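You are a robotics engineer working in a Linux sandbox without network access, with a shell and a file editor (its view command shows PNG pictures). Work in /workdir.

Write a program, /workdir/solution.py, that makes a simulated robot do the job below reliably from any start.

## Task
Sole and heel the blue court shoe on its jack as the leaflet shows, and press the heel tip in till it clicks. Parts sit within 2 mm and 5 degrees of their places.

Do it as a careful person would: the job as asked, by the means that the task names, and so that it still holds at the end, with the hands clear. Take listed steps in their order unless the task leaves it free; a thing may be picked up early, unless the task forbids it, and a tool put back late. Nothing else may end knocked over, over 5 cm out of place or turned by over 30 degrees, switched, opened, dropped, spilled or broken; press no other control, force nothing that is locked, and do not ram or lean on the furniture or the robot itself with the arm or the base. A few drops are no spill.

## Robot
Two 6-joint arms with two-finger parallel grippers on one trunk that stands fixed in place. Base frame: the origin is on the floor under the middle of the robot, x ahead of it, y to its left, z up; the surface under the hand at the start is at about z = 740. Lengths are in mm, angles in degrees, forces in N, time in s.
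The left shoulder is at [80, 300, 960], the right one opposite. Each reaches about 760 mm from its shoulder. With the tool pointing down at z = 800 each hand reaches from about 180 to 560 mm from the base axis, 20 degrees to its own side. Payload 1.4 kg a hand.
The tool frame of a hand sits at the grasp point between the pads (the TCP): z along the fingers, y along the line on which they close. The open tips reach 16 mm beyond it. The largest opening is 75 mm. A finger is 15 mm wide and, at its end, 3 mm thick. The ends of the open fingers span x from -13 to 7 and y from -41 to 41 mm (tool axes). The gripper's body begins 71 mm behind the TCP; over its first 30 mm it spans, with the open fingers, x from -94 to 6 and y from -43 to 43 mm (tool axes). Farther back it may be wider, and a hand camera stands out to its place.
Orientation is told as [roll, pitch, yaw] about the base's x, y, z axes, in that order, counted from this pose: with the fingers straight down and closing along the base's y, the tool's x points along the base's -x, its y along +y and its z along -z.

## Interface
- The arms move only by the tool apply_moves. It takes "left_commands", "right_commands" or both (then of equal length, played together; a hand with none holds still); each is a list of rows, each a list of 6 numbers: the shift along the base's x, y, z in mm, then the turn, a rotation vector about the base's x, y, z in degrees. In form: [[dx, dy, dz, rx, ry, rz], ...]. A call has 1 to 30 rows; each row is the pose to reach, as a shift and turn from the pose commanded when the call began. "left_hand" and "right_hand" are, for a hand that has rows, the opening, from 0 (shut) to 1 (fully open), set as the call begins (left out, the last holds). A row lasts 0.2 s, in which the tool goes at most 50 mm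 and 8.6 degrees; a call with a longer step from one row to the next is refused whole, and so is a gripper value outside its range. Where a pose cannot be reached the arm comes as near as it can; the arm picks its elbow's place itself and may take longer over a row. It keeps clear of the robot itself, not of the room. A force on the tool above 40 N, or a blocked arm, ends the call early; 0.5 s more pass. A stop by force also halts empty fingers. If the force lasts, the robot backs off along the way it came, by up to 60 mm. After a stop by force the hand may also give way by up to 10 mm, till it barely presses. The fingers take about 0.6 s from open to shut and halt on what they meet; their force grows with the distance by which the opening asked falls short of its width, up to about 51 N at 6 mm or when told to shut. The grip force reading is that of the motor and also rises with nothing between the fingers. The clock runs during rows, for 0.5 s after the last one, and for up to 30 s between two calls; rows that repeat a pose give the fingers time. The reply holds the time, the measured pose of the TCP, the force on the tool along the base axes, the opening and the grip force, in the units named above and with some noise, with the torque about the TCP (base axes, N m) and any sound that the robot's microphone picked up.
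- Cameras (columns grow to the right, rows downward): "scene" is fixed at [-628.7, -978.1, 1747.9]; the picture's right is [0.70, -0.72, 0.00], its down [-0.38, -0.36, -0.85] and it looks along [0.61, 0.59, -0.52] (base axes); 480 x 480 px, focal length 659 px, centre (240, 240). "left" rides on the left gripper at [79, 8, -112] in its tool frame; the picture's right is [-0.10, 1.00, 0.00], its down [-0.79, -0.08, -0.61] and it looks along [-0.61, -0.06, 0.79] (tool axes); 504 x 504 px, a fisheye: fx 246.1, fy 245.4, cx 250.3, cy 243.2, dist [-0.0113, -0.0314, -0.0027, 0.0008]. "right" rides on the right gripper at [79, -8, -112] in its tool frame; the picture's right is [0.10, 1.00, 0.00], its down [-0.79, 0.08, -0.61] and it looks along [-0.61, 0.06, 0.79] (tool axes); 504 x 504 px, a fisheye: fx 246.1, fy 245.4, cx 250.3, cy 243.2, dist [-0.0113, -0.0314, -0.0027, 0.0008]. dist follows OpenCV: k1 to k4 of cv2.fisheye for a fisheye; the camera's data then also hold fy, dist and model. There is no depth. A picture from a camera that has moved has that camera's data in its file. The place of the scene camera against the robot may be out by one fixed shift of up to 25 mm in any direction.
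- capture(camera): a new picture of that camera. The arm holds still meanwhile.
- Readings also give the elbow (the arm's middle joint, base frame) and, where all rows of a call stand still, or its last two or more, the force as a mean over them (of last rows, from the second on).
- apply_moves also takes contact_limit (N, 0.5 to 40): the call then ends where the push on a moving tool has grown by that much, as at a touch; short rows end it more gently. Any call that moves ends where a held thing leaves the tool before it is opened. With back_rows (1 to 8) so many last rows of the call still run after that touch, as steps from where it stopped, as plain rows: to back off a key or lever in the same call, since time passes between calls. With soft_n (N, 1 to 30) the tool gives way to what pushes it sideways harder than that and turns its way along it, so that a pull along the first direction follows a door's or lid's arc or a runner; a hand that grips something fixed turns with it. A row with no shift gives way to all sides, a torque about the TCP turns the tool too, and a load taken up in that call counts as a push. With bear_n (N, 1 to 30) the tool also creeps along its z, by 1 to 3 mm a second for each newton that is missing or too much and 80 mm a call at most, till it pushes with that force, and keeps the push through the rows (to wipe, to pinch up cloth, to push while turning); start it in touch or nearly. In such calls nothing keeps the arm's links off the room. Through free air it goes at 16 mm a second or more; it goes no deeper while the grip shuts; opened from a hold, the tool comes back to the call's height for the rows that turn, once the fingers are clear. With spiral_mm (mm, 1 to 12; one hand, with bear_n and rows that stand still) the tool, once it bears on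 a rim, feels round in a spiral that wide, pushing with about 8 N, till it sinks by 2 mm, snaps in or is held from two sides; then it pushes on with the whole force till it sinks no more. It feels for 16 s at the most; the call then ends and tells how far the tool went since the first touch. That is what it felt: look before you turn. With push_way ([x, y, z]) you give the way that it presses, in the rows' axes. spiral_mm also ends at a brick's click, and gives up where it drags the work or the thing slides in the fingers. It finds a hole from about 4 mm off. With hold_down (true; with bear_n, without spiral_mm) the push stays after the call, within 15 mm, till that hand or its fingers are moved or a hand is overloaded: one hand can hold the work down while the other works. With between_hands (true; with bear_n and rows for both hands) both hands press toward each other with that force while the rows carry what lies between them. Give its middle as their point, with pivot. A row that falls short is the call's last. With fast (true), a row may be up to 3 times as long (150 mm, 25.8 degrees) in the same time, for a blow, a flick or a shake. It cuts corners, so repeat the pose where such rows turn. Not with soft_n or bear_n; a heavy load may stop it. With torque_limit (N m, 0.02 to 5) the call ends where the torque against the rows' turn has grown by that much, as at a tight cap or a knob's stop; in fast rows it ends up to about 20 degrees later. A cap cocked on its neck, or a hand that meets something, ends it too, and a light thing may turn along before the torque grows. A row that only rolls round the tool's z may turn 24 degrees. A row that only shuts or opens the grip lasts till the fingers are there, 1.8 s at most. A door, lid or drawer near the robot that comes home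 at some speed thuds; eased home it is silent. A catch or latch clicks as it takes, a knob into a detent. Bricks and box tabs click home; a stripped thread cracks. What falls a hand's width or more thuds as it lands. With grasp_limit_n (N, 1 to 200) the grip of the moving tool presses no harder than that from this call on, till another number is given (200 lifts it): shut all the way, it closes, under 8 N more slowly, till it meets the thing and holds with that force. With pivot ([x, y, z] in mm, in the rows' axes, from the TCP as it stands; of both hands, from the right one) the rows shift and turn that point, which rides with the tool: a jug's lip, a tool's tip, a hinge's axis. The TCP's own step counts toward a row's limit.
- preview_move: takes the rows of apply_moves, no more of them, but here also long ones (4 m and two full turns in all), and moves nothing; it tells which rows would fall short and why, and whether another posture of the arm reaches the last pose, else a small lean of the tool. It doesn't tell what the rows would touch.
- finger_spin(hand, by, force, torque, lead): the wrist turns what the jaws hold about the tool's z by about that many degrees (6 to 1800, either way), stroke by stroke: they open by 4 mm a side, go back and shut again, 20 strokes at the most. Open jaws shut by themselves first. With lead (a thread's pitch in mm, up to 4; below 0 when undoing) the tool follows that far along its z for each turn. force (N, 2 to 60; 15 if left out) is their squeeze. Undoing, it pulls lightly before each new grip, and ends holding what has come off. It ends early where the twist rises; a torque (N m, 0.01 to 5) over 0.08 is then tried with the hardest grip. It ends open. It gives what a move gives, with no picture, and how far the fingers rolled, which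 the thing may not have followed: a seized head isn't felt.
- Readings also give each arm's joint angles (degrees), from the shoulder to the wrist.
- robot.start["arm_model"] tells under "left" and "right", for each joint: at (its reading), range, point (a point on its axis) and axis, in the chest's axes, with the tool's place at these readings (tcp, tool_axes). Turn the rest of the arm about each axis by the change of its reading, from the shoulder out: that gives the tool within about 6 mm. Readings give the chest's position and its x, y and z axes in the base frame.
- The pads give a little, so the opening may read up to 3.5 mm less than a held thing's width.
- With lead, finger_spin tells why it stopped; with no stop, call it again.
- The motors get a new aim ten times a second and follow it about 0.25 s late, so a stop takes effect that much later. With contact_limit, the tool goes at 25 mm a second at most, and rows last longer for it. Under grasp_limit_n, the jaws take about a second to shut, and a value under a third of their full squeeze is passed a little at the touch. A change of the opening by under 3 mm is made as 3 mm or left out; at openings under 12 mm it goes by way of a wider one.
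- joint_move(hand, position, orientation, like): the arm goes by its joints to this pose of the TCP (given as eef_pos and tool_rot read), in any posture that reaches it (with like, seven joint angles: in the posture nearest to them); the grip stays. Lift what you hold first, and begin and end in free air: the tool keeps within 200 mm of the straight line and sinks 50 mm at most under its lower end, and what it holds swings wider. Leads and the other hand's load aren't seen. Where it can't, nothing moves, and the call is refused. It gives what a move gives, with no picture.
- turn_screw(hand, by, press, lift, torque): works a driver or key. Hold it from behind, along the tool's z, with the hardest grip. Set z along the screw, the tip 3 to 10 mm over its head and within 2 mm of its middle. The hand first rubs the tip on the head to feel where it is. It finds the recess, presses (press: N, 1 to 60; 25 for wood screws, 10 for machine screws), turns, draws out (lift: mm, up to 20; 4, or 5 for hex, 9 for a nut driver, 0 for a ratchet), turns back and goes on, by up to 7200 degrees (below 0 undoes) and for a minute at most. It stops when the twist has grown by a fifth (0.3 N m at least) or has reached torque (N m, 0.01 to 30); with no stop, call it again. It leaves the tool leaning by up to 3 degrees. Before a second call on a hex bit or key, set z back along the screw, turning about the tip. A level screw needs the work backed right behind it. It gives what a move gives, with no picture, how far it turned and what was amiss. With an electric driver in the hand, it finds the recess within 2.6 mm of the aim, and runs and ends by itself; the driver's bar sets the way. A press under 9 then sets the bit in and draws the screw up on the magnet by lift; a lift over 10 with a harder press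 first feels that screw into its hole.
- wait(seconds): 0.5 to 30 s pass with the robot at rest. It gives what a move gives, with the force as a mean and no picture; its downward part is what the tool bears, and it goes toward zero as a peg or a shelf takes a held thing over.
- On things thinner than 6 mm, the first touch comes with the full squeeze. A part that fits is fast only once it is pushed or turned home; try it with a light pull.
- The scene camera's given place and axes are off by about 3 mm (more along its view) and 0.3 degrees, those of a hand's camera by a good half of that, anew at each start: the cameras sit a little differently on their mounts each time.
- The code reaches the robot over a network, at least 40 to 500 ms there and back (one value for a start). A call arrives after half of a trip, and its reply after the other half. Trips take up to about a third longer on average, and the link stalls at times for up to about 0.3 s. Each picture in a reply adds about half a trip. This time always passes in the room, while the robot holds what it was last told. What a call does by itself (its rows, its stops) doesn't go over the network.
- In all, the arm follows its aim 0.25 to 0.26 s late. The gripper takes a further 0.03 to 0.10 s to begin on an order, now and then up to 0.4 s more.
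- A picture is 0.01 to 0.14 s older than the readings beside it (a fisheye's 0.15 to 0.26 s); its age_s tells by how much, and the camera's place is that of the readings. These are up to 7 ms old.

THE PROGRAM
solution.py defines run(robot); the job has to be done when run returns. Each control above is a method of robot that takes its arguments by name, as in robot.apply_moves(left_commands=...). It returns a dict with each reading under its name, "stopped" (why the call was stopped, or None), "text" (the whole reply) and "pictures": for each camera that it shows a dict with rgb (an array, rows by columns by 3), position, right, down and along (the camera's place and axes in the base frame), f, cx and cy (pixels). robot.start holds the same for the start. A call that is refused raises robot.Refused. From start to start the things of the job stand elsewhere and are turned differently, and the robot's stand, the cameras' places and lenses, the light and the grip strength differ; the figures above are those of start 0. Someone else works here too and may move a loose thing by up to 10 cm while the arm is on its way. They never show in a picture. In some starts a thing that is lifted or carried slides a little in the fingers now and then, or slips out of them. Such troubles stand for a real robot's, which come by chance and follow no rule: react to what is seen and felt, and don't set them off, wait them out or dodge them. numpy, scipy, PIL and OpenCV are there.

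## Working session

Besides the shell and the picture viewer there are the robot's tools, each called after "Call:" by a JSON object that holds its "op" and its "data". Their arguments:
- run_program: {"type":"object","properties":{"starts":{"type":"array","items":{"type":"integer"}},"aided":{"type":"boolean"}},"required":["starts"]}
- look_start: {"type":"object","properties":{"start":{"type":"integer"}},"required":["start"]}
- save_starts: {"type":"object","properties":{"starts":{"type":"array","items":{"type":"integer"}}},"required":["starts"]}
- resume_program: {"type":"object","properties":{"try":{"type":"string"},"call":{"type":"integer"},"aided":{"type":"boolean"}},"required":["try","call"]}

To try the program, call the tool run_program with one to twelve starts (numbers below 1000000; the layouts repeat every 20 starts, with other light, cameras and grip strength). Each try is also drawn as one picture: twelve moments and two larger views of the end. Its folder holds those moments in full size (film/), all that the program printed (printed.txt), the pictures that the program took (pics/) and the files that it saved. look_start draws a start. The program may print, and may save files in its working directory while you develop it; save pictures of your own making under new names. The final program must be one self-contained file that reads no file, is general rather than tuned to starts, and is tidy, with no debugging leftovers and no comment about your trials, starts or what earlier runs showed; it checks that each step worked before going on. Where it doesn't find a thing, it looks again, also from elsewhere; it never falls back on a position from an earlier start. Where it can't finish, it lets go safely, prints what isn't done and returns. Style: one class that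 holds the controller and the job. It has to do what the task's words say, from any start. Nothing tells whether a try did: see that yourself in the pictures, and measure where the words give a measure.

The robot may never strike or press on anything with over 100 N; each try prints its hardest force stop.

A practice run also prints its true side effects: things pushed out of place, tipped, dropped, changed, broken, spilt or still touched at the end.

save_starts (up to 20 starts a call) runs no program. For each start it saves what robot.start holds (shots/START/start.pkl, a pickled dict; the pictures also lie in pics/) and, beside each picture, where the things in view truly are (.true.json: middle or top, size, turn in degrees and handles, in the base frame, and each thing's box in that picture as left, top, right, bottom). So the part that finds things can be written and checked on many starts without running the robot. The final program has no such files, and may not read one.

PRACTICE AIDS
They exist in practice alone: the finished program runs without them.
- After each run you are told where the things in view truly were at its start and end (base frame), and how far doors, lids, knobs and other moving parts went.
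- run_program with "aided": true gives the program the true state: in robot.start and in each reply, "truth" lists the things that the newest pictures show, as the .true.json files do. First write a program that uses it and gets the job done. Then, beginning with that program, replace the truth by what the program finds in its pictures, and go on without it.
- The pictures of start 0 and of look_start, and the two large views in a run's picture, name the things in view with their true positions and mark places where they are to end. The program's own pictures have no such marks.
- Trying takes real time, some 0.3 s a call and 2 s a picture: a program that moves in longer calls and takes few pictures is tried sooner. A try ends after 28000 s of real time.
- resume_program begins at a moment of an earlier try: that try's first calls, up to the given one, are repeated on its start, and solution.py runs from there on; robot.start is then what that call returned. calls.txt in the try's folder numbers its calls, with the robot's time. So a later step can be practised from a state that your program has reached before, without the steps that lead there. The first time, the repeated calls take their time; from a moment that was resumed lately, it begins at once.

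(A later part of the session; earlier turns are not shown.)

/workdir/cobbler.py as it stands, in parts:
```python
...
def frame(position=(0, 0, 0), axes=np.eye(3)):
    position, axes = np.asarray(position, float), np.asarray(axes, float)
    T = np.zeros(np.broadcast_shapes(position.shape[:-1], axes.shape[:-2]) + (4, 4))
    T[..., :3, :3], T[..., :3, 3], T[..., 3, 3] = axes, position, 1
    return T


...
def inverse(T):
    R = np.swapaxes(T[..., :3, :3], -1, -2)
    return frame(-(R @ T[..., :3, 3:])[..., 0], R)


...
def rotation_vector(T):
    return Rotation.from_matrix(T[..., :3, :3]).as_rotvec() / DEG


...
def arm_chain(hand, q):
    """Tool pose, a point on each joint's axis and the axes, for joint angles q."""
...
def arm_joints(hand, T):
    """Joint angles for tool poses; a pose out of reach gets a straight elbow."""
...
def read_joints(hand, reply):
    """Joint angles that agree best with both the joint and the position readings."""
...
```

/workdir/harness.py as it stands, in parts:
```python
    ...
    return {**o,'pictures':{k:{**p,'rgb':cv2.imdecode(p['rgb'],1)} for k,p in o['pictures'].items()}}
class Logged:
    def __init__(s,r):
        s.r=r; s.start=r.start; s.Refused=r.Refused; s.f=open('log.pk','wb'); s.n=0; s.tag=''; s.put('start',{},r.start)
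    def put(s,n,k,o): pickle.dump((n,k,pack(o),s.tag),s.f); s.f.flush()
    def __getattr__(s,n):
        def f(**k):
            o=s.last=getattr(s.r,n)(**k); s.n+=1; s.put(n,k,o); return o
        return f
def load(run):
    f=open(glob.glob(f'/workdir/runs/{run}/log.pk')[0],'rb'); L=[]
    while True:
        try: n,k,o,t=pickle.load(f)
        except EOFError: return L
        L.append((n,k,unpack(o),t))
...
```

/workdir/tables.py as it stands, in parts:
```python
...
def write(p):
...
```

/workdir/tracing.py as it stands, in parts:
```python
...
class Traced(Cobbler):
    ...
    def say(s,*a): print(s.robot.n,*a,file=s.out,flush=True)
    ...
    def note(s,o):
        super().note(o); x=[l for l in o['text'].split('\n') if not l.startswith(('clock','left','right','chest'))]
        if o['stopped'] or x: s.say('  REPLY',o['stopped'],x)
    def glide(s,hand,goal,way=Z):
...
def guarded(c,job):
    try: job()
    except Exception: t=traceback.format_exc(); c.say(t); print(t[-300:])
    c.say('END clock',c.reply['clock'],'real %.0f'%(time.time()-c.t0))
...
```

```bash
cd /workdir; for s in 0 4 17; do grep -E "MOUNT|END|MISHAP|REPLY" runs/015_start$s/trace.txt | cut -c1-200 | head -30; done; sed -n '/MOUNT tip/,$p' runs/015_start0/trace.txt | cut -c1-190 | head -150
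```

```text
32 MOUNT shank clock 52.3 real 83
80 MOUNT cork clock 109.1 real 198
120 MOUNT sole clock 162.4 real 297
178 MOUNT tread clock 234.0 real 405
216 MOUNT heel clock 285.2 real 486
251 MOUNT plate clock 329.7 real 553
288 MOUNT tip clock 378.0 real 627
383   REPLY stopped in row 3 (left hand): the arm was blocked; the commanded pose is now the measured one ['stops so far: 1', 'stopped in row 3 (left hand): the arm was blocked; the commanded pose is 
384   REPLY None ['stops so far: 1']
385   REPLY None ['stops so far: 1']
386   REPLY None ['stops so far: 1']
389   REPLY None ['stops so far: 1']
390   REPLY None ['stops so far: 1']
392   REPLY None ['stops so far: 1']
394   REPLY None ['stops so far: 1']
395   REPLY None ['stops so far: 1']
397   REPLY None ['stops so far: 1']
399   REPLY None ['stops so far: 1']
400   REPLY None ['stops so far: 1']
402   REPLY None ['stops so far: 1']
404   REPLY None ['stops so far: 1']
405   REPLY None ['stops so far: 1']
408   REPLY None ['stops so far: 1']
411   REPLY None ['stops so far: 1']
412   REPLY None ['stops so far: 1']
413   REPLY None ['stops so far: 1']
414   REPLY None ['stops so far: 1']
415   REPLY None ['stops so far: 1']
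416   REPLY None ['stops so far: 1']
417   REPLY None ['stops so far: 1']
32 MOUNT shank clock 55.3 real 85
152 MOUNT cork clock 225.3 real 376
187 MOUNT sole clock 268.2 real 441
273 MOUNT tread clock 360.0 real 592
310 MOUNT heel clock 408.2 real 667
369 MOUNT plate clock 494.8 real 788
405 MOUNT tip clock 539.7 real 865
458 MISHAP the tip is not seen where it was
518 MISHAP the tip had to be laid aside
619   REPLY stopped in row 3 (left hand): the arm was blocked; the commanded pose is now the measured one ['stops so far: 1', 'stopped in row 3 (left hand): the arm was blocked; the commanded pose is 
620   REPLY None ['stops so far: 1']
621   REPLY None ['stops so far: 1']
622   REPLY None ['stops so far: 1']
625   REPLY None ['stops so far: 1']
626   REPLY None ['stops so far: 1']
628   REPLY None ['stops so far: 1']
630   REPLY None ['stops so far: 1']
632   REPLY None ['stops so far: 1']
633   REPLY None ['stops so far: 1']
634   REPLY None ['stops so far: 1']
635   REPLY stopped in row 3 (left hand): the arm was blocked (hand on something outside); the commanded pose is now the measured one ['stops so far: 2', 'stopped in row 3 (left hand): the arm was blo
636   REPLY None ['stops so far: 2']
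637   REPLY None ['stops so far: 2']
638   REPLY None ['stops so far: 2']
640   REPLY None ['stops so far: 2']
642   REPLY None ['stops so far: 2']
644   REPLY None ['stops so far: 2']
646   REPLY None ['stops so far: 2']
647   REPLY None ['stops so far: 2']
648   REPLY None ['stops so far: 2']
32 MOUNT shank clock 61.5 real 93
86 MOUNT cork clock 143.6 real 241
122 MOUNT sole clock 199.8 real 333
168 MOUNT tread clock 264.4 real 416
227 MOUNT heel clock 352.0 real 557
272 MOUNT plate clock 426.5 real 678
309 MOUNT tip clock 484.1 real 780
391 MISHAP the tip is not seen where it was
749 MISHAP the tip does not go on
1061 MISHAP the tip does not go on
1372 MISHAP the tip does not go on
1683 MISHAP the tip does not go on
1994 MISHAP the tip does not go on
2305 MISHAP the tip does not go on
2616 MISHAP the tip does not go on
2927 MISHAP the tip does not go on
3238 MISHAP the tip does not go on
3549 MISHAP the tip does not go on
3860 MISHAP the tip does not go on
3866 END clock 7909.2 real 22158
288 MOUNT tip clock 378.0 real 627
288 RETREAT
288 FIND tip
288 CONFIRM tip
289  travel l [340 300 970] miss [0 -2 -6] 0.0s
290  travel r [382 -304 785] miss [-2 1 -4] 0.4s
291  look r  |  | T [321.0 -311.0 750.0] t180 h25
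292  travel r [324 -274 816] miss [4 -0 2] 0.3s
293  look r  |  | T [362.0 -292.0 750.0] t180 h13
294  travel r [373 -294 805] miss [-1 -1 -2] 0.0s
295  look r  |  | T [362.0 -292.0 750.0] t180 h13
295  identify tip score 0.32/234 at [312 -308 758] t47 h31 1.1s
296  travel r [346 -327 855] miss [-1 3 -1] 0.0s
297  look r  |  | T [362.0 -292.0 750.0] t180 h13
298  travel r [316 -280 846] miss [2 -2 -2] 0.0s
299  look r  |  | T [362.0 -292.0 750.0] t180 h13
300  travel r [301 -401 837] miss [-1 1 0] 0.0s
301  look r  |  | T [362.0 -292.0 750.0] t180 h13
301  identify tip score 0.86/185 at [358 -291 744] t179 h116 1.9s
301 CONFIRM tip
302  travel r [390 -339 785] miss [0 -1 1] 0.0s
303  look r  |  | T [362.0 -292.0 750.0] t180 h13
304  travel r [391 -253 805] miss [0 -3 3] 0.4s
305  look r  |  | T [362.0 -292.0 750.0] t180 h13
306  travel r [413 -293 794] miss [-1 -2 -3] 0.0s
307  look r  |  | T [362.0 -292.0 750.0] t180 h13
307  identify tip score 0.83/320 at [358 -291 744] t179 h-93 1.3s
308  look r tip 0.89/89 | at [358 -291 744] t179 h-146 | T [362.0 -292.0 750.0] t180 h13
308 ADVANCE tip
308 PICK tip right way [-0.00 0.00 1.00] close [1.00 -0.00 0.00] at [-1 -1 44] width 34.9
309  travel r [359 -290 804] miss [-1 -0 2] 0.4s
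310  look r tip 0.90/78 | at [358 -291 744] t179 h150 | T [362.0 -292.0 750.0] t180 h13
311   glide r [-1.8 0.1 -1.3]
312  look r tip 0.89/84 | at [358 -291 745] t179 h101 | T [362.0 -292.0 750.0] t180 h13
313  fingers r 45.9 -> 46.0 0.1
314   glide r [-1.3 0.7 -1.4]
315  look r tip 0.88/87 | at [358 -291 744] t179 h77 | T [362.0 -292.0 750.0] t180 h13
316   glide r [0.1 0.5 -0.2]
317  look r tip 0.81/89 | at [358 -291 744] t179 h70 | T [362.0 -292.0 750.0] t180 h13
318  fingers r 0.0 -> 31.9 51.2
319   slide r [0.3 0.1 35.0] miss [1.1 -0.8 -0.6] F [-1 -0 -2]
320  look r tip 0.86/62 | in [2.1 -0.1 -1.9] [-2 1 -3] | T [363.0 -292.0 785.0] t180 h13
320 ADVANCE tip
322  travel r [431 72 961] miss [3 -1 2] 0.6s
323  look r tip 0.86/61 | in [2.3 -0.1 -2.4] [-2 2 -2] | T [444.0 76.0 964.0] t94 h-121
323 PICK tip left way [0.77 0.00 -0.64] close [0.00 1.00 0.00] at [-5 0 51] width 35.0
324  travel l [441 130 1010] miss [-0 4 -0] 0.0s
325  look l tip 0.78/47 | in [2.8 -2.2 8.0] [99 -94 -47] | T [444.0 76.0 964.0] t94 h-121
326  look r tip 0.87/61 | in [4.2 -3.0 9.0] [99 -93 -46] | T [444.0 76.0 964.0] t94 h-121
327   glide l [-0.2 1.9 -2.6]
328  look l tre! 0.13/13 tip 0.75/46 | in [1.9 -1.6 7.4] [100 -94 -47] | T [444.0 76.0 964.0] t94 h-121
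329  look r tip 0.80/63 | in [2.2 -2.0 8.0] [99 -94 -48] | T [444.0 76.0 964.0] t94 h-121
330  fingers l 46.0 -> 46.0 0.1
331   glide l [-0.2 -0.5 0.2]
332  look l tre! 0.18/12 tip 0.79/48 | in [1.6 -1.5 7.6] [99 -95 -47] | T [443.0 77.0 964.0] t94 h-121
333  look r tip 0.73/64 | in [1.7 -1.6 7.8] [99 -95 -47] | T [443.0 77.0 964.0] t94 h-121
334   glide l [0.1 0.0 -0.5]
335  look l tip 0.76/47 | in [1.5 -1.5 7.7] [98 -96 -46] | T [443.0 77.0 964.0] t94 h-121
336  look r tip 0.78/65 | in [2.5 -2.1 8.3] [100 -92 -48] | T [443.0 77.0 963.0] t94 h-121
337  fingers l 0.0 -> 33.0 49.4
338  fingers r 44.5 -> 44.5 0.0
339   slide r [-6.5 -49.5 2.8] miss [-1.1 1.1 -3.5] F [0 1 -1]
340  look l sho 0.62/14 tre! 0.44/61 tip 0.74/59 | in [-0.5 0.2 0.5] [0 0 1] | T [443.0 76.0 963.0] t94 h-128
341  look r tip 0.77/75 | in [0.2 0.2 -0.1] [1 -1 -2] | T [443.0 76.0 963.0] t94 h-128
341 ADVANCE tip
342  travel r [340 -300 970] miss [-1 3 -5] 0.0s
342 FIT tip shoe
343  travel l [494 -28 940] miss [-1 0 7] 0.6s
344  look l sho 0.74/19 tip 0.75/60 | in [-0.6 0.6 -2.0] [0 -6 -0] off [-1.6 -0.2 42.7 -1.7 -0.1 41.3] r[-2.2 5.3 0.5] | T [517.0 -31.0 927.0] t3 h-1
345   glide l [-2.3 -0.9 -1.7]
346  travel r [565 -42 923] miss [2 -1 7] 0.5s
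347  look l sho 0.55/20 tip 0.75/61 | in [-0.5 0.3 -2.1] [-0 -6 -0] off [-2.5 -0.5 22.2 -2.5 -0.7 21.9] r[-0.2 1.0 -0.7] | T [515.0 -32.0 908.0] t4 h-2
348  look r sho! 0.26/18 sol! 0.39/53 tip 0.94/42 | in [1.3 -0.8 -1.0] [0 -4 -1] off [-1.2 0.9 24.2 -1.2 0.7 24.7] r[0.8 -1.7 -0.6] | T [515.0 -32.0 907.0] t4 h-2
349   slide l [2.0 -0.6 -4.6] miss [0.4 1.2 -1.0] F [-2 2 -1]
350  look l sho! 0.36/20 tip 0.81/61 | in [-0.1 -0.1 -2.5] [0 -6 0] off [-0.5 -0.7 16.4 -0.5 -0.6 15.7] r[-1.2 2.3 0.4] | T [517.0 -32.0 902.0] t2 h-1
351  look r tip 0.84/43 | in [-0.0 -0.3 -1.5] [1 -4 -1] off [-0.2 -0.0 17.0 -0.2 0.0 17.1] r[0.1 -0.4 0.1] | T [517.0 -32.0 902.0] t2 h-1
351 THREAD tip
352   glide l [-0.6 0.3 0.2]
353   glide l [0.9 0.6 1.8]
354   glide l [0.7 1.4 -0.8]
355   glide l [0.5 0.9 -0.4]
356   glide l [-0.0 0.7 -1.5]
357  look l sho 0.58/18 tip 0.82/61 | in [-0.3 -0.1 -2.4] [-0 -7 -0] off [-0.8 -0.4 12.9 -0.8 -0.5 12.0] r[-1.5 3.1 -0.2] | T [517.0 -31.0 898.0] t2 h-1
358  look r tip 0.84/43 | in [0.0 -0.4 -1.3] [0 -3 -1] off [0.0 0.3 13.7 0.0 0.4 13.8] r[-0.4 -0.5 0.1] | T [517.0 -31.0 898.0] t2 h-1
359   slide l [0.2 -0.5 -6.3] miss [0.5 0.2 3.9] F [-2 1 1]
360  look l sho! 0.50/15 tip 0.84/59 | in [-0.4 -0.1 -2.3] [-0 -7 -0] off [-0.3 -0.8 10.6 -0.3 -0.8 9.7] r[-1.3 3.2 -0.2] | T [517.0 -32.0 896.0] t2 h-1
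361  look r tip 0.86/42 | in [0.2 -0.3 -1.5] [0 -4 -1] off [0.5 -0.0 11.4 0.5 -0.0 11.2] r[-0.1 0.6 -0.0] | T [517.0 -32.0 896.0] t2 h-1
362   slide l [0.0 0.0 8.0] miss [-1.6 0.6 -5.7] F [1 -0 -1]
363  look l sho! 0.50/19 tip 0.83/61 | in [-0.3 -0.0 -2.4] [-1 -7 -0] off [-1.8 0.7 12.6 -1.8 0.6 11.6] r[-0.7 3.9 -0.3] | T [516.0 -31.0 898.0] t1 h-1
364  look r tip 0.76/43 | in [0.2 -0.4 -1.6] [0 -3 -1] off [-0.8 1.3 13.4 -0.8 1.4 13.3] r[0.3 0.5 0.2] | T [516.0 -31.0 898.0] t1 h-1
365   glide l [0.2 -0.0 0.5]
366  look l sho 0.52/18 tip 0.82/61 | in [-0.2 -0.1 -2.6] [-0 -7 -0] off [-0.6 -0.6 14.6 -0.7 -0.5 13.6] r[-1.0 3.6 0.1] | T [517.0 -32.0 900.0] t1 h-1
367  look r tip 0.87/43 | in [0.2 -0.4 -1.4] [0 -4 -1] off [-0.1 0.2 15.5 -0.1 0.2 15.3] r[0.2 0.6 -0.0] | T [517.0 -32.0 900.0] t1 h-1
368   slide l [-0.3 -0.1 -8.3] miss [-0.4 0.6 2.2] F [-2 -1 4]
369  look l sho 0.62/15 tip 0.84/58 | in [-0.3 -0.1 -2.3] [-0 -7 -0] off [-1.2 -0.2 8.5 -1.2 -0.2 7.8] r[-0.9 2.8 0.1] | T [516.0 -31.0 894.0] t2 h-1
370  look r tip 0.82/41 | in [0.3 -0.3 -1.6] [0 -4 -1] off [-0.4 0.6 9.4 -0.4 0.7 9.3] r[0.5 0.3 0.3] | T [516.0 -31.0 894.0] t2 h-1
371   slide l [0.2 -0.2 -11.5] miss [-0.9 -0.2 7.8] F [-3 0 5]
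372  look l sho 0.58/13 tip 0.81/56 | in [-0.2 -0.1 -2.4] [0 -7 0] off [-0.8 -0.2 5.3 -0.8 -0.1 4.8] r[-0.6 1.8 0.3] | T [516.0 -32.0 891.0] t3 h-1
373  look r tip 0.79/41 | in [0.1 -0.5 -1.2] [-0 -4 -2] off [-0.4 0.6 6.3 -0.4 0.4 6.7] r[0.7 -1.2 -1.0] | T [516.0 -32.0 891.0] t3 h-1
374   slide l [1.0 -0.4 -10.1] miss [-1.1 0.3 10.0] F [-4 4 2]
375  look l sho 0.61/14 tip 0.81/55 | in [-0.4 -0.2 -2.2] [-0 -7 -0] off [-1.1 -0.3 5.5 -1.1 -0.1 4.9] r[-1.1 2.3 0.8] | T [516.0 -32.0 891.0] t3 h0
376  look r tip 0.82/41 | in [-0.2 -0.0 -0.7] [-1 -3 -3] off [-0.8 0.3 6.5 -0.8 -0.1 6.8] r[0.4 -1.3 -1.3] | T [516.0 -32.0 891.0] t3 h0
377   slide l [1.4 -0.2 -13.3] miss [-0.7 -0.2 13.1] F [-6 3 4]
378  look l sho 0.54/12 tip 0.82/55 | in [-0.6 -0.1 -1.9] [-1 -6 -1] off [-1.0 -0.5 5.4 -1.1 -0.2 4.7] r[-1.2 2.8 1.0] | T [516.0 -32.0 891.0] t2 h1
379  look r tip 0.80/40 | in [-0.2 -0.4 -1.2] [0 -4 -1] off [-0.3 0.3 6.1 -0.3 0.7 6.1] r[-0.2 0.2 1.6] | T [516.0 -32.0 891.0] t2 h1
379 PRESS left
380    push [491.3 -27.8 907.6] F [-1 -0 7] 33.6
381    push [489.5 -27.6 905.3] F [-1 1 8] 33.6
382    push [488.3 -27.6 902.5] F [0 -0 13] 33.6
383   REPLY stopped in row 3 (left hand): the arm was blocked; the commanded pose is now the measured one ['stops so far: 1', 'stopped in row 3 (left hand): the arm was blocked; the commande
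383    push [491.2 -29.2 907.8] F [-1 -0 2] 33.6
384   REPLY None ['stops so far: 1']
384    push [491.5 -28.6 907.3] F [-1 0 1] 33.6
384 RELEASE tip
385   REPLY None ['stops so far: 1']
385  fingers l 44.6 -> 44.6 0.0
386   REPLY None ['stops so far: 1']
386   slide l [0.0 0.0 35.0] miss [-3.8 1.1 -10.4] F [0 -0 -1]
387  look l tip 0.76/66 | at [506 -29 893] t10 h1 off [0.3 -0.4 2.5 0.1 -0.3 5.2] r[0.5 -9.7 0.2] | T [516.0 -32.0 889.0] t2 h1
388  look r tip 0.69/62 | at [508 -29 893] t10 h0 off [2.3 -0.5 1.9 2.1 -0.6 4.6] r[0.5 -9.6 -0.4] | T [516.0 -32.0 889.0] t2 h1
388 ADVANCE tip
389   REPLY None ['stops so far: 1']
389  travel l [340 300 970] miss [-1 2 -8] 0.4s
389 PICK tip right way [0.46 0.00 -0.89] close [0.00 1.00 0.00] at [-5 0 50] width 35.0
390   REPLY None ['stops so far: 1']
390  travel r [495 -29 951] miss [0 -1 -5] 0.3s
391  look r tip 0.86/73 | at [508 -29 893] t10 h0 off [2.5 -0.3 1.9 2.2 -0.4 4.7] r[0.7 -10.1 -0.2] | T [516.0 -32.0 889.0] t2 h1
392   REPLY None ['stops so far: 1']
392   glide r [-1.4 -2.8 -1.5]
393  look r tip 0.87/73 | at [508 -29 893] t10 h0 off [2.5 -0.3 2.0 2.2 -0.3 4.8] r[0.9 -10.3 0.0] | T [516.0 -32.0 889.0] t2 h1
394   REPLY None ['stops so far: 1']
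394  fingers r 46.0 -> 46.0 0.1
395   REPLY None ['stops so far: 1']
395   glide r [-0.5 0.8 1.2]
396  look r tip 0.69/73 | at [508 -29 893] t10 h0 off [2.5 -0.3 2.0 2.2 -0.4 4.9] r[0.8 -10.5 -0.1] | T [516.0 -32.0 889.0] t2 h1
397   REPLY None ['stops so far: 1']
397   glide r [-0.8 -0.5 -0.5]
398  look r tip 0.69/71 | at [508 -29 893] t11 h0 off [2.5 -0.4 2.0 2.2 -0.4 5.0] r[0.7 -10.6 -0.1] | T [516.0 -32.0 889.0] t2 h1
399   REPLY None ['stops so far: 1']
399  fingers r 0.0 -> 33.7 50.5
400   REPLY None ['stops so far: 1']
400   slide r [0.0 -0.5 35.0] miss [-1.5 -0.2 -1.2] F [0 -1 -1]
401  look r sho 0.83/18 tip 0.85/59 | in [2.5 0.6 -2.7] [-1 -31 1] off [-7.7 -1.7 36.1 -8.7 -1.6 30.5] r[-1.1 20.7 0.4] | T [515.0 -33.0 923.0] t1 h1
401 ADVANCE tip
401 FIT tip holder
402   REPLY None ['stops so far: 1']
402  travel r [328 -248 817] miss [-0 -0 -1] 0.5s
403  look r tip 0.76/61 | in [2.4 0.5 -2.7] [-2 -31 1] | T [340.0 -231.0 804.0] t22 h63
404   REPLY None ['stops so far: 1']
404   glide r [-4.0 -0.2 -1.5]
```

```bash
cd /workdir; python3 - <<'E'
s=open('/workdir/harness.py').read()
s=s.replace("class Logged:\n","class Overtime(BaseException): pass\nclass Logged:\n    limit=1500\n")
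s=s.replace("s.n=0; s.tag=''; s.put('start'","s.n=0; s.tag=''; s.t0=time.time(); s.put('start'")
s=s.replace("        def f(**k):\n","        def f(**k):\n            if time.time()-s.t0>s.limit: raise Overtime\n")
open('/workdir/harness.py','w').write(s)
s=open('/workdir/tracing.py').read()
s=s.replace("    except Exception: t=traceback","    except Overtime: print('dev cap'); c.say('OVERTIME')\n    except Exception: t=traceback")
s=s.replace("('clock','left','right','chest'))]\n        if o['stopped'] or x: s.say('  REPLY',o['stopped'],x)","('clock','left','right','chest','stops so far'))]\n        if x: s.say('  REPLY',x)")
open('/workdir/tracing.py','w').write(s)
E
rm -rf runs/015_start17/pics; sed -n '/MOUNT tip/,$p' runs/015_start0/trace.txt | grep -v "REPLY None \['stops so far: [0-9]*'\]$" | tail -n +140 | grep -vE "glide|look|travel|slide" | cut -c1-230 | head -70; cat runs/014_start17/trace.txt | tail -22 | cut -c1-330
```

```text
410 THREAD tip
428 RELEASE tip
429  fingers r 44.6 -> 44.6 0.0
432 ADVANCE tip
433 PICK tip right way [0.42 0.00 -0.91] close [0.00 1.00 0.00] at [-5 0 49] width 35.0
438  fingers r 46.0 -> 45.6 0.1
443  fingers r 0.0 -> 32.0 51.2
445 ADVANCE tip
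445 FIT tip shoe
454 THREAD tip
474 PRESS right
475    push [496.2 -27.8 910.3] F [0 1 6] 33.6
476    push [496.2 -28.5 908.7] F [-2 -1 9] 33.6
477    push [495.9 -28.3 907.3] F [-4 -0 12] 33.6
478   REPLY None ['heard: snap', 'stops so far: 1']
478    push [495.1 -28.3 901.9] F [0 1 16] 33.6
479    push [493.9 -29.0 901.0] F [-1 0 20] 33.6
480    push [492.2 -29.6 898.5] F [-2 -0 22] 33.6
481    push [491.5 -30.1 893.8] F [-0 1 26] 33.6
482   REPLY stopped in row 3 (right hand): the arm was blocked; the commanded pose is now the measured one ['stops so far: 2', 'stopped in row 3 (right hand): the arm was blocked; the commanded pose is now the measured one']
482    push [496.3 -26.5 904.0] F [1 1 5] 33.6
483    push [496.4 -26.9 904.0] F [-1 -1 3] 33.6
483 RELEASE tip
484  fingers r 44.6 -> 44.6 0.0
487 ADVANCE tip
487 PRESS_TIP
496 PRESS right
497    push [505.2 -29.0 909.8] F [-2 -1 8] 0.0
498    push [504.6 -28.7 908.9] F [1 1 13] 0.0
499    push [504.2 -29.0 908.2] F [-1 -0 16] 0.0
500    push [502.8 -29.1 907.0] F [-1 -1 20] 0.0
501    push [501.2 -30.3 904.4] F [-2 -1 23] 0.0
502    push [500.6 -31.3 898.8] F [0 0 26] 0.0
503   REPLY stopped in row 3 (right hand): the arm was blocked (hand on something outside); the commanded pose is now the measured one ['stops so far: 3', 'stopped in row 3 (right hand): the arm was blocked (hand on something outs
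503    push [507.5 -27.0 910.3] F [0 0 3] 0.0
504    push [507.8 -27.7 910.4] F [-1 -0 3] 0.0
506  fingers r 75.0 -> 74.6 0.1
507 ADVANCE tip
507 PRESS_TIP
515 PRESS right
516    push [505.7 -30.8 909.8] F [0 -0 8] 0.0
517    push [505.6 -30.9 908.8] F [-0 0 12] 0.0
518    push [505.1 -31.9 907.9] F [0 0 16] 0.0
519    push [503.7 -32.2 906.2] F [0 1 20] 0.0
520    push [502.7 -33.6 904.2] F [-1 -1 25] 0.0
521    push [501.6 -33.6 898.7] F [-2 -1 27] 0.0
522   REPLY stopped in row 3 (right hand): the arm was blocked (hand on something outside); the commanded pose is now the measured one ['stops so far: 4', 'stopped in row 3 (right hand): the arm was blocked (hand on something outs
522    push [507.7 -30.7 910.2] F [0 -0 5] 0.0
523    push [507.7 -30.9 910.3] F [-1 -1 3] 0.0
525  fingers r 75.0 -> 74.6 0.0
526 ADVANCE tip
526 PRESS_TIP
534 PRESS right
535    push [504.7 -31.1 909.2] F [-2 -1 8] 0.0
536    push [504.1 -31.0 908.6] F [-2 -2 11] 0.0
537    push [503.4 -31.3 907.5] F [-2 -2 15] 0.0
538    push [502.2 -31.5 906.4] F [-2 -0 20] 0.0
539    push [500.7 -32.6 903.8] F [-3 -2 24] 0.0
540    push [499.9 -33.5 898.3] F [-1 -0 27] 0.0
541   REPLY stopped in row 3 (right hand): the arm was blocked (hand on something outside); the commanded pose is now the measured one ['stops so far: 5', 'stopped in row 3 (right hand): the arm was blocked (hand on something outs
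541    push [505.9 -30.3 910.2] F [-1 0 5] 0.0
542    push [505.5 -29.7 910.3] F [-1 -1 3] 0.0
544  fingers r 75.0 -> 75.0 0.0
545 ADVANCE tip
545 PRESS_TIP
553 PRESS right
554    push [505.1 -29.1 909.5] F [-1 -0 7] 0.0
555    push [504.4 -29.2 908.6] F [0 0 13] 0.0
556    push [503.8 -29.2 907.8] F [-2 -2 15] 0.0
557    push [503.5 -29.8 906.8] F [-2 -1 20] 0.0
22 10 [402.5 -336.1 773.4] [-0.2 -35.3 0.2] [0.2 -0.2 1.4] [0.04 0.02 0.01]
23 0 [401.7 -335.8 762.8] [-0.2 -35.1 0.2] [0.4 -0.1 2.2] [0.00 0.03 0.02]
24 -10 [402.1 -336.1 754.8] [-0.2 -35.4 0.2] [-3.7 0.3 8.8] [-0.02 0.06 -0.02]
25 -20 [401.9 -335.6 754.1] [-0.1 -35.6 0.2] [-11.4 0.6 22.6] [-0.02 0.19 -0.01]
26   REPLY stopped in row 3 (right hand): the force on the tool passed its limit at 44 N (the readings are from after the stop); the commanded pose is now the measured one ['stops so far: 1, the hardest at 44 N', 'stopped in row 3 (right hand): the force on the tool passed its limit at 44 N (the readings are from after the stop)
26 stopped -30
27   REPLY None ['stops so far: 1, the hardest at 44 N']
28 [0, 0, 0, 0, 0, 0] {} [396.2 -333.7 795.2] [0.1 -34.1 0.0] [0.6 -0.2 -1.7] None  ['stops so far: 1, the hardest at 44 N']
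29 [0, 0, -90, 0, 0, 0] {'contact_limit': 10} [401.2 -334.4 755.3] [0.0 -35.2 0.1] [-0.1 0.2 -0.1] stopped in row 2 (right hand): the force on the tool changed by as much as was asked; the commanded pose now lies on the row's line, as far along as the tool got  ['stops so far: 1, the hardest at 44 N', "stopped in row 2 (right ha
30 [0, 0, 0, 0, 0, 0] {} [401.2 -334.5 755.3] [0.0 -35.2 0.0] [0.6 0.0 0.3] None  ['stops so far: 1, the hardest at 44 N']
31 [0, 0, 20, 0, 0, 0] {} [395.4 -332.6 770.1] [0.2 -33.8 0.0] [-0.2 -0.9 -1.3] None  ['stops so far: 1, the hardest at 44 N']
32 [0, 0, 20, 0, 0, 0] {} [396.1 -333.0 792.0] [0.2 -34.0 0.0] [0.1 0.0 -1.4] None  ['stops so far: 1, the hardest at 44 N']
33 [0, 0, -20, 0, 0, 0] {} [401.5 -333.7 779.4] [0.0 -35.0 0.1] [0.4 -0.1 0.7] None  ['stops so far: 1, the hardest at 44 N']
34 [0, 0, 0, 0, 0, 0] {'bear_n': 20, 'push_way': [0, 0, -1]} [400.3 -333.5 754.1] [0.1 -35.2 0.0] [-10.6 0.2 21.0] None  ['stops so far: 1, the hardest at 44 N']
35 [0, 0, 0, 0, 0, 0] {} [400.3 -333.5 754.1] [0.1 -35.2 0.0] [-9.9 0.0 22.7] None  ['stops so far: 1, the hardest at 44 N']
36 [0, 0, 30, 0, 0, 0] {} [393.2 -332.2 765.9] [0.4 -33.4 -0.1] [-0.5 -0.2 -1.2] None  ['stops so far: 1, the hardest at 44 N']
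37 [0, 0, -150, 0, 0, 0] {} [400.5 -333.8 755.4] [0.2 -35.0 0.0] [-1.1 0.0 3.0] stopped in row 3 (right hand): the force on the tool passed its limit at 40 N (the readings are from after the stop); the commanded pose is now the measured one  ['stops so far: 2, the hardest at 44 N', 'stopped in row 3 (right hand): the force on th
38 [0, 0, 0, 0, 0, 0] {} [400.5 -333.8 755.4] [0.2 -35.0 0.0] [-0.4 -0.3 1.9] None  ['stops so far: 2, the hardest at 44 N']
39 [0, 0, 30, 0, 0, 0] {} [396.0 -333.4 779.8] [0.3 -34.4 -0.2] [0.2 0.5 -0.5] None  ['stops so far: 2, the hardest at 44 N']
40 [0, 0, 30, 0, 0, 0] {} [397.5 -333.4 810.8] [0.3 -34.6 -0.1] [0.1 0.6 -0.4] None  ['stops so far: 2, the hardest at 44 N']
41 [0, 0, -30, 0, 0, 0] {} [401.7 -333.8 788.6] [0.2 -35.5 0.0] [-0.2 -0.4 0.8] None  ['stops so far: 2, the hardest at 44 N']
41 END clock 37.5 real 58
```

```bash
cd /workdir; cat > /tmp/b1.py <<'E'
import sys; sys.path.insert(0,'/workdir')
from tracing import *
import pickle
def moves(run):
    fh=open(f'/workdir/runs/{run}/log.pk','rb'); i=0
    while True:
        try: n,k,o,t=pickle.load(fh)
        except EOFError: return
        yield i,n,k,o; i+=1
for run,rs in (('015_start0',((380,384),(475,483),(497,503))),('015_start4',((615,620),(630,636)))):
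    aim={}
    for i,n,k,o in moves(run):
        if n=='start': aim={h:arm_chain(h,read_joints(h,o))[0] for h in SIDE}
        if n!='apply_moves': continue
        h='left' if 'left_commands' in k else 'right'; r=np.array(k[h+'_commands'][-1]); T=aim[h]
        aim[h]=frame(T[:3,3]+r[:3],Rotation.from_rotvec(r[3:],degrees=True).as_matrix()@T[:3,:3]); q=read_joints(h,o); M=arm_chain(h,q)[0]
        if any(a<=i<=b for a,b in rs): print(i,h[0],'dpos',f(aim[h][:3,3]-M[:3,3]),'drot',f(rotation_vector(aim[h]@inverse(M))),'dq',f((arm_joints(h,aim[h])-q)/DEG),'q',f(q/DEG,0),'F',f(o[h+'_wrist_force'],0),bool(o['stopped']))
        if o['stopped']: aim[h]=M
E
python3 /tmp/b1.py; sed -n '/MOUNT tip/,$p' runs/015_start4/trace.txt | grep -v "REPLY None \['stops so far: [0-9]*'\]$" | grep -vE "glide|travel" | cut -c1-190 | head -130
```

```text
380 l dpos [-18.8 13.6 -40.3] drot [4.9 6.5 -1.0] dq [0.0 2.2 1.6 4.3 1.6 -0.1] q [-46 35 86 14 -36 -35] F [-1 -0 7] False
381 l dpos [-32.3 24.3 -63.9] drot [8.1 10.6 -1.5] dq [0.0 3.6 2.7 6.9 2.5 -0.0] q [-46 35 86 14 -36 -35] F [-1 1 8] False
382 l dpos [-47.7 36.4 -84.9] drot [11.2 14.8 -2.1] dq [0.0 4.8 3.9 9.6 3.6 0.1] q [-46 35 86 15 -36 -35] F [0 -0 13] False
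383 l dpos [-68.1 50.8 -112.2] drot [14.9 21.1 -3.1] dq [0.2 6.6 4.9 13.9 5.8 0.1] q [-46 35 86 14 -37 -35] F [-1 -0 2] True
384 l dpos [0.1 0.1 -0.1] drot [0.0 -0.1 0.1] dq [-0.0 0.0 0.0 -0.1 -0.1 0.0] q [-46 35 86 14 -37 -35] F [-1 0 1] False
475 r dpos [-12.6 -6.8 -25.7] drot [-2.1 4.5 -0.1] dq [-0.1 2.0 1.4 1.5 -0.6 0.2] q [32 49 52 59 12 28] F [0 1 6] False
476 r dpos [-22.1 -11.1 -40.8] drot [-3.5 7.4 -0.2] dq [-0.1 3.4 2.1 2.7 -0.9 0.4] q [32 49 52 59 12 28] F [-2 -1 9] False
477 r dpos [-31.8 -16.5 -55.2] drot [-4.9 10.1 -0.2] dq [-0.1 4.3 3.7 3.2 -1.2 0.4] q [32 49 51 59 12 28] F [-4 -0 12] False
478 r dpos [-41.5 -22.1 -64.8] drot [-6.2 12.7 -0.1] dq [-0.1 5.3 4.3 4.6 -1.4 0.3] q [32 50 52 59 12 28] F [0 1 16] False
479 r dpos [-51.2 -27.3 -78.1] drot [-7.8 15.7 -0.1] dq [-0.1 7.1 4.2 6.2 -1.7 0.3] q [32 49 53 59 12 28] F [-1 0 20] False
480 r dpos [-60.7 -32.7 -89.0] drot [-8.8 18.2 -0.3] dq [-0.3 8.0 5.6 6.5 -2.2 0.4] q [32 50 52 59 12 28] F [-2 -0 22] False
481 r dpos [-71.5 -38.5 -96.8] drot [-10.1 20.9 -0.2] dq [-0.3 9.1 6.1 7.9 -2.5 0.3] q [32 50 53 59 12 28] F [-0 1 26] False
482 r dpos [-88.4 -48.4 -118.2] drot [-12.5 25.7 -0.3] dq [-0.4 11.2 7.7 9.6 -3.0 0.3] q [32 50 52 59 12 28] F [1 1 5] True
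483 r dpos [0.1 -0.1 -0.3] drot [-0.0 0.0 -0.0] dq [-0.0 0.0 0.0 -0.0 0.0 0.0] q [32 50 52 59 12 28] F [-1 -1 3] False
497 r dpos [-12.9 -7.5 -25.8] drot [-2.2 4.5 -0.1] dq [-0.1 2.0 1.4 1.6 -0.3 0.1] q [30 49 51 56 4 8] F [-2 -1 8] False
498 r dpos [-22.4 -13.3 -42.2] drot [-3.8 7.4 -0.1] dq [-0.2 3.0 2.9 2.4 -0.4 0.1] q [30 50 51 57 4 8] F [1 1 13] False
499 r dpos [-32.6 -18.8 -57.9] drot [-5.5 10.6 -0.1] dq [-0.2 4.7 3.3 4.0 -0.6 0.1] q [31 50 51 57 4 8] F [-1 -0 16] False
500 r dpos [-42.2 -24.9 -72.0] drot [-7.1 13.5 -0.2] dq [-0.3 6.1 4.0 5.1 -0.8 0.1] q [31 50 51 57 4 8] F [-1 -1 20] False
501 r dpos [-52.0 -30.1 -84.0] drot [-8.3 16.2 -0.2] dq [-0.3 7.4 4.8 6.0 -1.0 0.1] q [31 50 51 57 4 8] F [-2 -1 23] False
502 r dpos [-63.1 -35.7 -92.1] drot [-9.6 18.7 -0.3] dq [-0.3 8.1 6.0 6.9 -1.2 0.2] q [31 51 51 57 4 8] F [0 0 26] False
503 r dpos [-82.5 -46.7 -115.7] drot [-12.7 24.1 -0.1] dq [-0.3 10.3 7.4 9.5 -1.3 0.1] q [31 50 50 56 4 8] F [0 0 3] True
617 l dpos [-21.6 8.9 -37.6] drot [2.5 7.2 -0.3] dq [0.2 2.4 1.1 4.2 0.9 -0.1] q [-25 51 55 37 -15 -23] F [0 -1 6] False
618 l dpos [-38.5 15.2 -60.5] drot [4.4 12.1 -0.5] dq [0.1 3.9 1.9 6.9 1.3 -0.1] q [-25 51 55 37 -15 -23] F [1 0 9] False
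619 l dpos [-58.2 22.4 -85.3] drot [6.4 17.5 -1.0] dq [0.1 5.7 3.1 9.7 2.0 0.2] q [-25 51 55 37 -16 -23] F [-1 -0 2] True
620 l dpos [-0.0 0.0 -0.1] drot [0.0 0.0 0.0] dq [0.0 0.0 0.0 -0.0 0.0 -0.0] q [-25 51 55 37 -16 -23] F [-1 0 0] False
630 l dpos [3.1 0.2 -3.7] drot [-0.4 -0.2 0.1] dq [0.2 0.6 0.0 -0.9 0.3 -0.1] q [-22 46 64 26 0 -3] F [-0 0 -0] False
632 l dpos [2.5 0.5 -6.6] drot [-0.2 -0.1 0.1] dq [0.2 0.6 0.5 -1.4 0.2 -0.0] q [-22 46 64 26 0 -4] F [-1 -0 3] False
633 l dpos [0.0 1.3 -8.8] drot [0.3 0.5 0.4] dq [0.1 0.7 0.5 -0.6 -0.3 -0.2] q [-22 46 65 24 0 -4] F [2 -1 2] False
634 l dpos [-25.4 10.1 -44.0] drot [3.0 8.1 0.1] dq [0.0 2.4 1.5 4.7 0.1 -0.2] q [-22 46 66 24 0 -4] F [-1 0 5] False
635 l dpos [-48.2 19.8 -74.9] drot [5.7 14.7 0.0] dq [0.1 4.2 2.6 8.9 0.2 -0.1] q [-22 46 66 23 -0 -4] F [0 0 0] True
636 l dpos [1.3 -0.8 1.1] drot [-0.2 -0.4 -0.0] dq [-0.0 0.0 -0.0 -0.4 0.0 -0.0] q [-22 46 66 23 -0 -4] F [-1 -0 0] False
405 MOUNT tip clock 539.7 real 865
405 RETREAT
405 FIND tip
405 CONFIRM tip
408  look r  |  | T [557.0 -231.0 748.0] t34 h72
410  look r  |  | T [557.0 -231.0 748.0] t34 h72
412  look r  |  | T [557.0 -231.0 748.0] t34 h72
412  identify tip score 0.66/233 at [565 -231 754] t32 h73 1.2s
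413  look r tip 0.65/80 | at [565 -231 753] t34 h73 | T [557.0 -231.0 748.0] t34 h72
413 ADVANCE tip
413 PICK tip right way [0.00 0.00 -1.00] close [0.00 1.00 0.00] at [-8 0 47] width 35.0
415  look r tip 0.82/75 | at [565 -231 754] t34 h73 | T [557.0 -231.0 748.0] t34 h72
417  look r tip 0.69/77 | at [565 -231 754] t33 h72 | T [557.0 -231.0 748.0] t34 h72
418  fingers r 46.0 -> 46.0 0.0
420  look r tip 0.73/78 | at [565 -231 754] t33 h72 | T [557.0 -231.0 748.0] t34 h72
423  look r tip 0.70/79 | at [565 -231 754] t33 h72 | T [557.0 -231.0 748.0] t34 h72
424  fingers r 0.0 -> 32.0 51.9
425   slide r [-0.7 0.2 35.0] miss [-1.4 -0.1 -3.9] F [-0 -0 -1]
426  look r tip 0.84/57 | in [2.7 -0.3 -5.8] [-0 6 -1] | T [555.0 -231.0 779.0] t34 h71
426 ADVANCE tip
426 FIT tip holder
428  look r tip 0.86/58 | in [3.3 -0.3 -6.7] [-0 5 -1] | T [445.0 -136.0 799.0] t5 h-59
431  look l tip 0.80/41 | in [2.2 0.6 -3.0] [-0 5 -1] | T [441.0 -135.0 791.0] t4 h-59
432  look r tip 0.76/57 | in [1.8 0.3 -3.3] [-1 3 -1] | T [441.0 -135.0 791.0] t4 h-59
433   slide r [2.8 0.1 -8.6] miss [-1.5 -0.4 -2.2] F [-0 -1 1]
434  look l tip 0.75/41 | in [1.6 0.3 -2.9] [-1 3 -1] | T [443.0 -136.0 781.0] t2 h-59
435  look r tip 0.84/58 | in [2.9 -0.2 -5.6] [-1 4 -1] | T [443.0 -136.0 781.0] t2 h-59
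435 THREAD tip
438  look l hol! 0.50/37 tip 0.79/41 | in [2.0 0.0 -3.4] [-1 3 -2] | T [443.0 -134.0 781.0] t3 h-59
439  look r tip 0.86/58 | in [3.0 -0.1 -5.9] [-0 4 -1] | T [443.0 -134.0 781.0] t3 h-59
440   slide r [-0.1 -0.2 -7.8] miss [1.8 0.5 1.1] F [-2 -2 1]
441  look l tip 0.82/41 | in [2.1 0.4 -4.2] [1 4 -1] | T [445.0 -134.0 774.0] t3 h-59
442  look r tip 0.89/58 | in [3.2 -0.2 -6.5] [-0 4 -1] | T [445.0 -134.0 774.0] t3 h-59
443   slide r [-1.8 -0.3 -10.1] miss [2.5 -0.4 9.6] F [-0 -0 5]
444  look l tip 0.76/41 | in [2.0 0.2 -4.2] [1 4 -1] | T [445.0 -134.0 774.0] t3 h-59
445  look r tip 0.92/58 | in [3.4 -0.3 -7.0] [-0 4 -1] | T [445.0 -134.0 774.0] t3 h-59
446   slide r [-2.7 0.7 -11.3] miss [2.4 0.3 11.2] F [0 -0 6]
447  look l tip 0.81/42 | in [2.6 1.2 -4.3] [2 5 -1] | T [445.0 -134.0 774.0] t3 h-59
448  look r tip 0.86/58 | in [2.6 0.1 -5.2] [1 4 -1] | T [445.0 -133.0 774.0] t3 h-59
449   slide r [-1.3 -0.4 -16.2] miss [2.4 0.7 15.7] F [-2 -2 6]
450  look l tip 0.75/41 | in [2.0 0.3 -4.2] [2 4 -1] | T [446.0 -133.0 774.0] t3 h-59
451  look r tip 0.89/58 | in [3.2 -0.1 -6.2] [0 4 -1] | T [446.0 -133.0 774.0] t3 h-59
451 RELEASE tip
452  fingers r 43.0 -> 42.9 0.1
453   slide r [0.0 0.0 35.0] miss [-0.3 0.1 -2.1] F [1 0 -1]
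454  look l tip 0.65/41 | at [456 -133 776] t4 h-59 | T [421.0 -97.0 758.0] t180 h126
455  look r tip! 0.21/72 | at [456 -133 776] t4 h-59 | T [421.0 -97.0 758.0] t180 h126
455 ADVANCE tip
456 PICK tip left way [0.64 0.00 -0.77] close [0.00 1.00 0.00] at [-5 0 50] width 35.0
458  look l tip! 0.15/65 | at [456 -133 776] t4 h-59 | T [421.0 -97.0 758.0] t180 h126
458 MISHAP the tip is not seen where it was
458 RETREAT
458 FIND tip
458 CONFIRM tip
461  look r  |  | T [421.0 -97.0 758.0] t180 h126
463  look r  |  | T [421.0 -97.0 758.0] t180 h126
465  look r  |  | T [421.0 -97.0 758.0] t180 h126
465  identify tip score 0.25/239 at [438 -121 787] t92 h-27 1.1s
467  look r  |  | T [421.0 -97.0 758.0] t180 h126
469  look r  |  | T [421.0 -97.0 758.0] t180 h126
471  look r  |  | T [421.0 -97.0 758.0] t180 h126
471  identify tip score 0.77/215 at [429 -93 752] t178 h125 1.9s
471 CONFIRM tip
473  look r sho 0.54/23 pla! 0.19/32 |  | T [421.0 -97.0 758.0] t180 h126
475  look r  |  | T [421.0 -97.0 758.0] t180 h126
477  look r  |  | T [421.0 -97.0 758.0] t180 h126
477  identify tip score 0.76/337 at [429 -93 751] t179 h88 1.4s
478  look r tip 0.87/94 | at [430 -93 751] t179 h44 | T [421.0 -97.0 758.0] t180 h126
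478 ADVANCE tip
479 PICK tip left way [-0.38 -0.00 0.92] close [0.00 1.00 0.00] at [-9 0 42] width 35.0
481  look l tip 0.89/80 | at [429 -93 752] t179 h2 | T [421.0 -97.0 758.0] t180 h126
483  look l tip 0.86/84 | at [429 -93 752] t179 h-15 | T [421.0 -97.0 758.0] t180 h126
484  fingers l 46.0 -> 46.0 0.0
486  look l tip 0.86/84 | at [429 -93 752] t179 h-16 | T [421.0 -97.0 758.0] t180 h126
488  look l tip 0.83/84 | at [429 -93 752] t179 h-18 | T [421.0 -97.0 758.0] t180 h126
489  fingers l 0.0 -> 32.0 52.4
490   slide l [0.4 0.3 35.0] miss [-0.5 1.5 -5.5] F [-1 1 -2]
491  look l tip 0.84/70 | in [1.7 0.3 -4.7] [0 4 -0] | T [420.0 -96.0 788.0] t180 h126
491 ADVANCE tip
493  look l tip 0.79/69 | in [2.2 0.3 -5.7] [1 4 -0] | T [461.0 -19.0 934.0] t149 h-172
493 PICK tip right way [0.00 1.00 0.00] close [-1.00 0.00 0.00] at [-1 11 50] width 34.9
495  look l tip 0.81/69 | in [13.0 3.7 -10.3] [60 -84 -82] | T [461.0 -19.0 934.0] t149 h-172
496  look r sho 0.56/12 tip! 0.15/47 | in [12.9 3.7 -10.3] [60 -84 -82] | T [461.0 -19.0 934.0] t149 h-172
498  look l tip 0.79/69 | in [13.0 3.6 -10.3] [60 -83 -82] | T [461.0 -19.0 934.0] t149 h-172
499  look r sho 0.67/14 tip 0.75/47 | in [9.1 8.7 -11.7] [59 -86 -84] | T [461.0 -19.0 934.0] t149 h-172
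500  fingers r 45.9 -> 46.0 0.0
502  look l tip 0.75/71 | in [9.8 5.9 -10.1] [62 -81 -83] | T [461.0 -18.0 934.0] t149 h-172
503  look r sho 0.61/15 tre! 0.50/15 tip 0.85/47 | in [7.6 8.4 -10.2] [61 -82 -85] | T [461.0 -18.0 934.0] t149 h-172
507  look l tip 0.70/72 | in [6.7 7.8 -10.1] [63 -79 -82] | T [461.0 -18.0 934.0] t149 h-172
508  look r sho 0.58/12 tip 0.86/51 | in [7.1 8.6 -9.6] [60 -80 -85] | T [461.0 -18.0 934.0] t149 h-172
509  fingers r 0.0 -> 33.3 50.5
510  fingers l 44.2 -> 44.2 0.0
511   slide l [-21.2 21.1 40.1] miss [0.7 -0.5 -1.7] F [2 -2 0]
512  look l tip 0.69/59 | in [1.2 0.7 -1.2] [-1 2 -1] | T [460.0 -18.0 932.0] t149 h-172
513  look r sho 0.68/19 tip 0.73/59 | in [1.5 0.3 -2.1] [-3 -0 -3] | T [460.0 -18.0 932.0] t149 h-172
513 ADVANCE tip
514 PUT_ASIDE tip
516   slide r [0.0 0.0 -41.8] miss [-2.2 -0.8 0.6] F [-0 0 -0]
516 RELEASE tip
517  fingers r 43.0 -> 43.2 0.1
518   slide r [0.0 0.0 35.0] miss [-0.3 -0.1 -1.1] F [1 -1 -1]
518 MISHAP the tip had to be laid aside
518 RETREAT
518 FIND tip
518 CONFIRM tip
520  look r  |  | T [498.0 -199.0 749.0] t37 h-121
522  look r  |  | T [498.0 -199.0 749.0] t37 h-121
524  look r  |  | T [498.0 -199.0 749.0] t37 h-121
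524  identify tip score 0.69/233 at [510 -198 755] t35 h-119 1.2s
525  look r tip 0.79/74 | at [510 -198 754] t35 h-119 | T [498.0 -199.0 749.0] t37 h-121
525 ADVANCE tip
525 PICK tip right way [0.00 0.46 -0.89] close [-1.00 0.00 0.00] at [-1 2 50] width 34.9
527  look r tip 0.90/63 | at [510 -198 754] t35 h-119 | T [498.0 -199.0 749.0] t37 h-121
529  look r tip 0.91/68 | at [510 -198 754] t35 h-119 | T [498.0 -199.0 749.0] t37 h-121
530  fingers r 45.9 -> 46.0 0.0
532  look r tip 0.83/70 | at [510 -198 753] t35 h-120 | T [498.0 -199.0 749.0] t37 h-121
534  look r tip 0.80/71 | at [510 -197 753] t35 h-120 | T [498.0 -199.0 749.0] t37 h-121
535  fingers r 0.0 -> 31.7 52.3
536   slide r [-1.4 -2.4 34.9] miss [-1.9 1.0 -3.4] F [-1 -1 -1]
537  look r tip 0.82/56 | in [0.4 -0.3 0.9] [0 0 2] | T [494.0 -200.0 780.0] t36 h-120
537 ADVANCE tip
537 FIT tip holder
539  look r tip 0.83/55 | in [0.6 -0.3 0.6] [0 0 2] | T [444.0 -140.0 796.0] t2 h-63
542  look l tip 0.83/45 | in [-0.5 -0.1 1.5] [-0 -1 3] | T [443.0 -139.0 786.0] t2 h-63
543  look r tip 0.80/55 | in [-0.1 -0.1 1.7] [-0 -1 3] | T [443.0 -139.0 786.0] t2 h-63
544   slide r [2.3 2.1 -5.2] miss [-0.5 0.0 -0.0] F [0 -0 2]
545  look l tip 0.85/49 | in [-0.2 -0.1 1.8] [-0 -1 3] | T [445.0 -137.0 781.0] t1 h-64
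546  look r tip 0.87/56 | in [1.1 -0.4 -0.2] [0 0 3] | T [445.0 -137.0 781.0] t1 h-64
546 THREAD tip
548  look l tip 0.92/40 | in [-0.0 0.9 1.6] [-2 -1 2] | T [444.0 -139.0 778.0] t2 h-63
```

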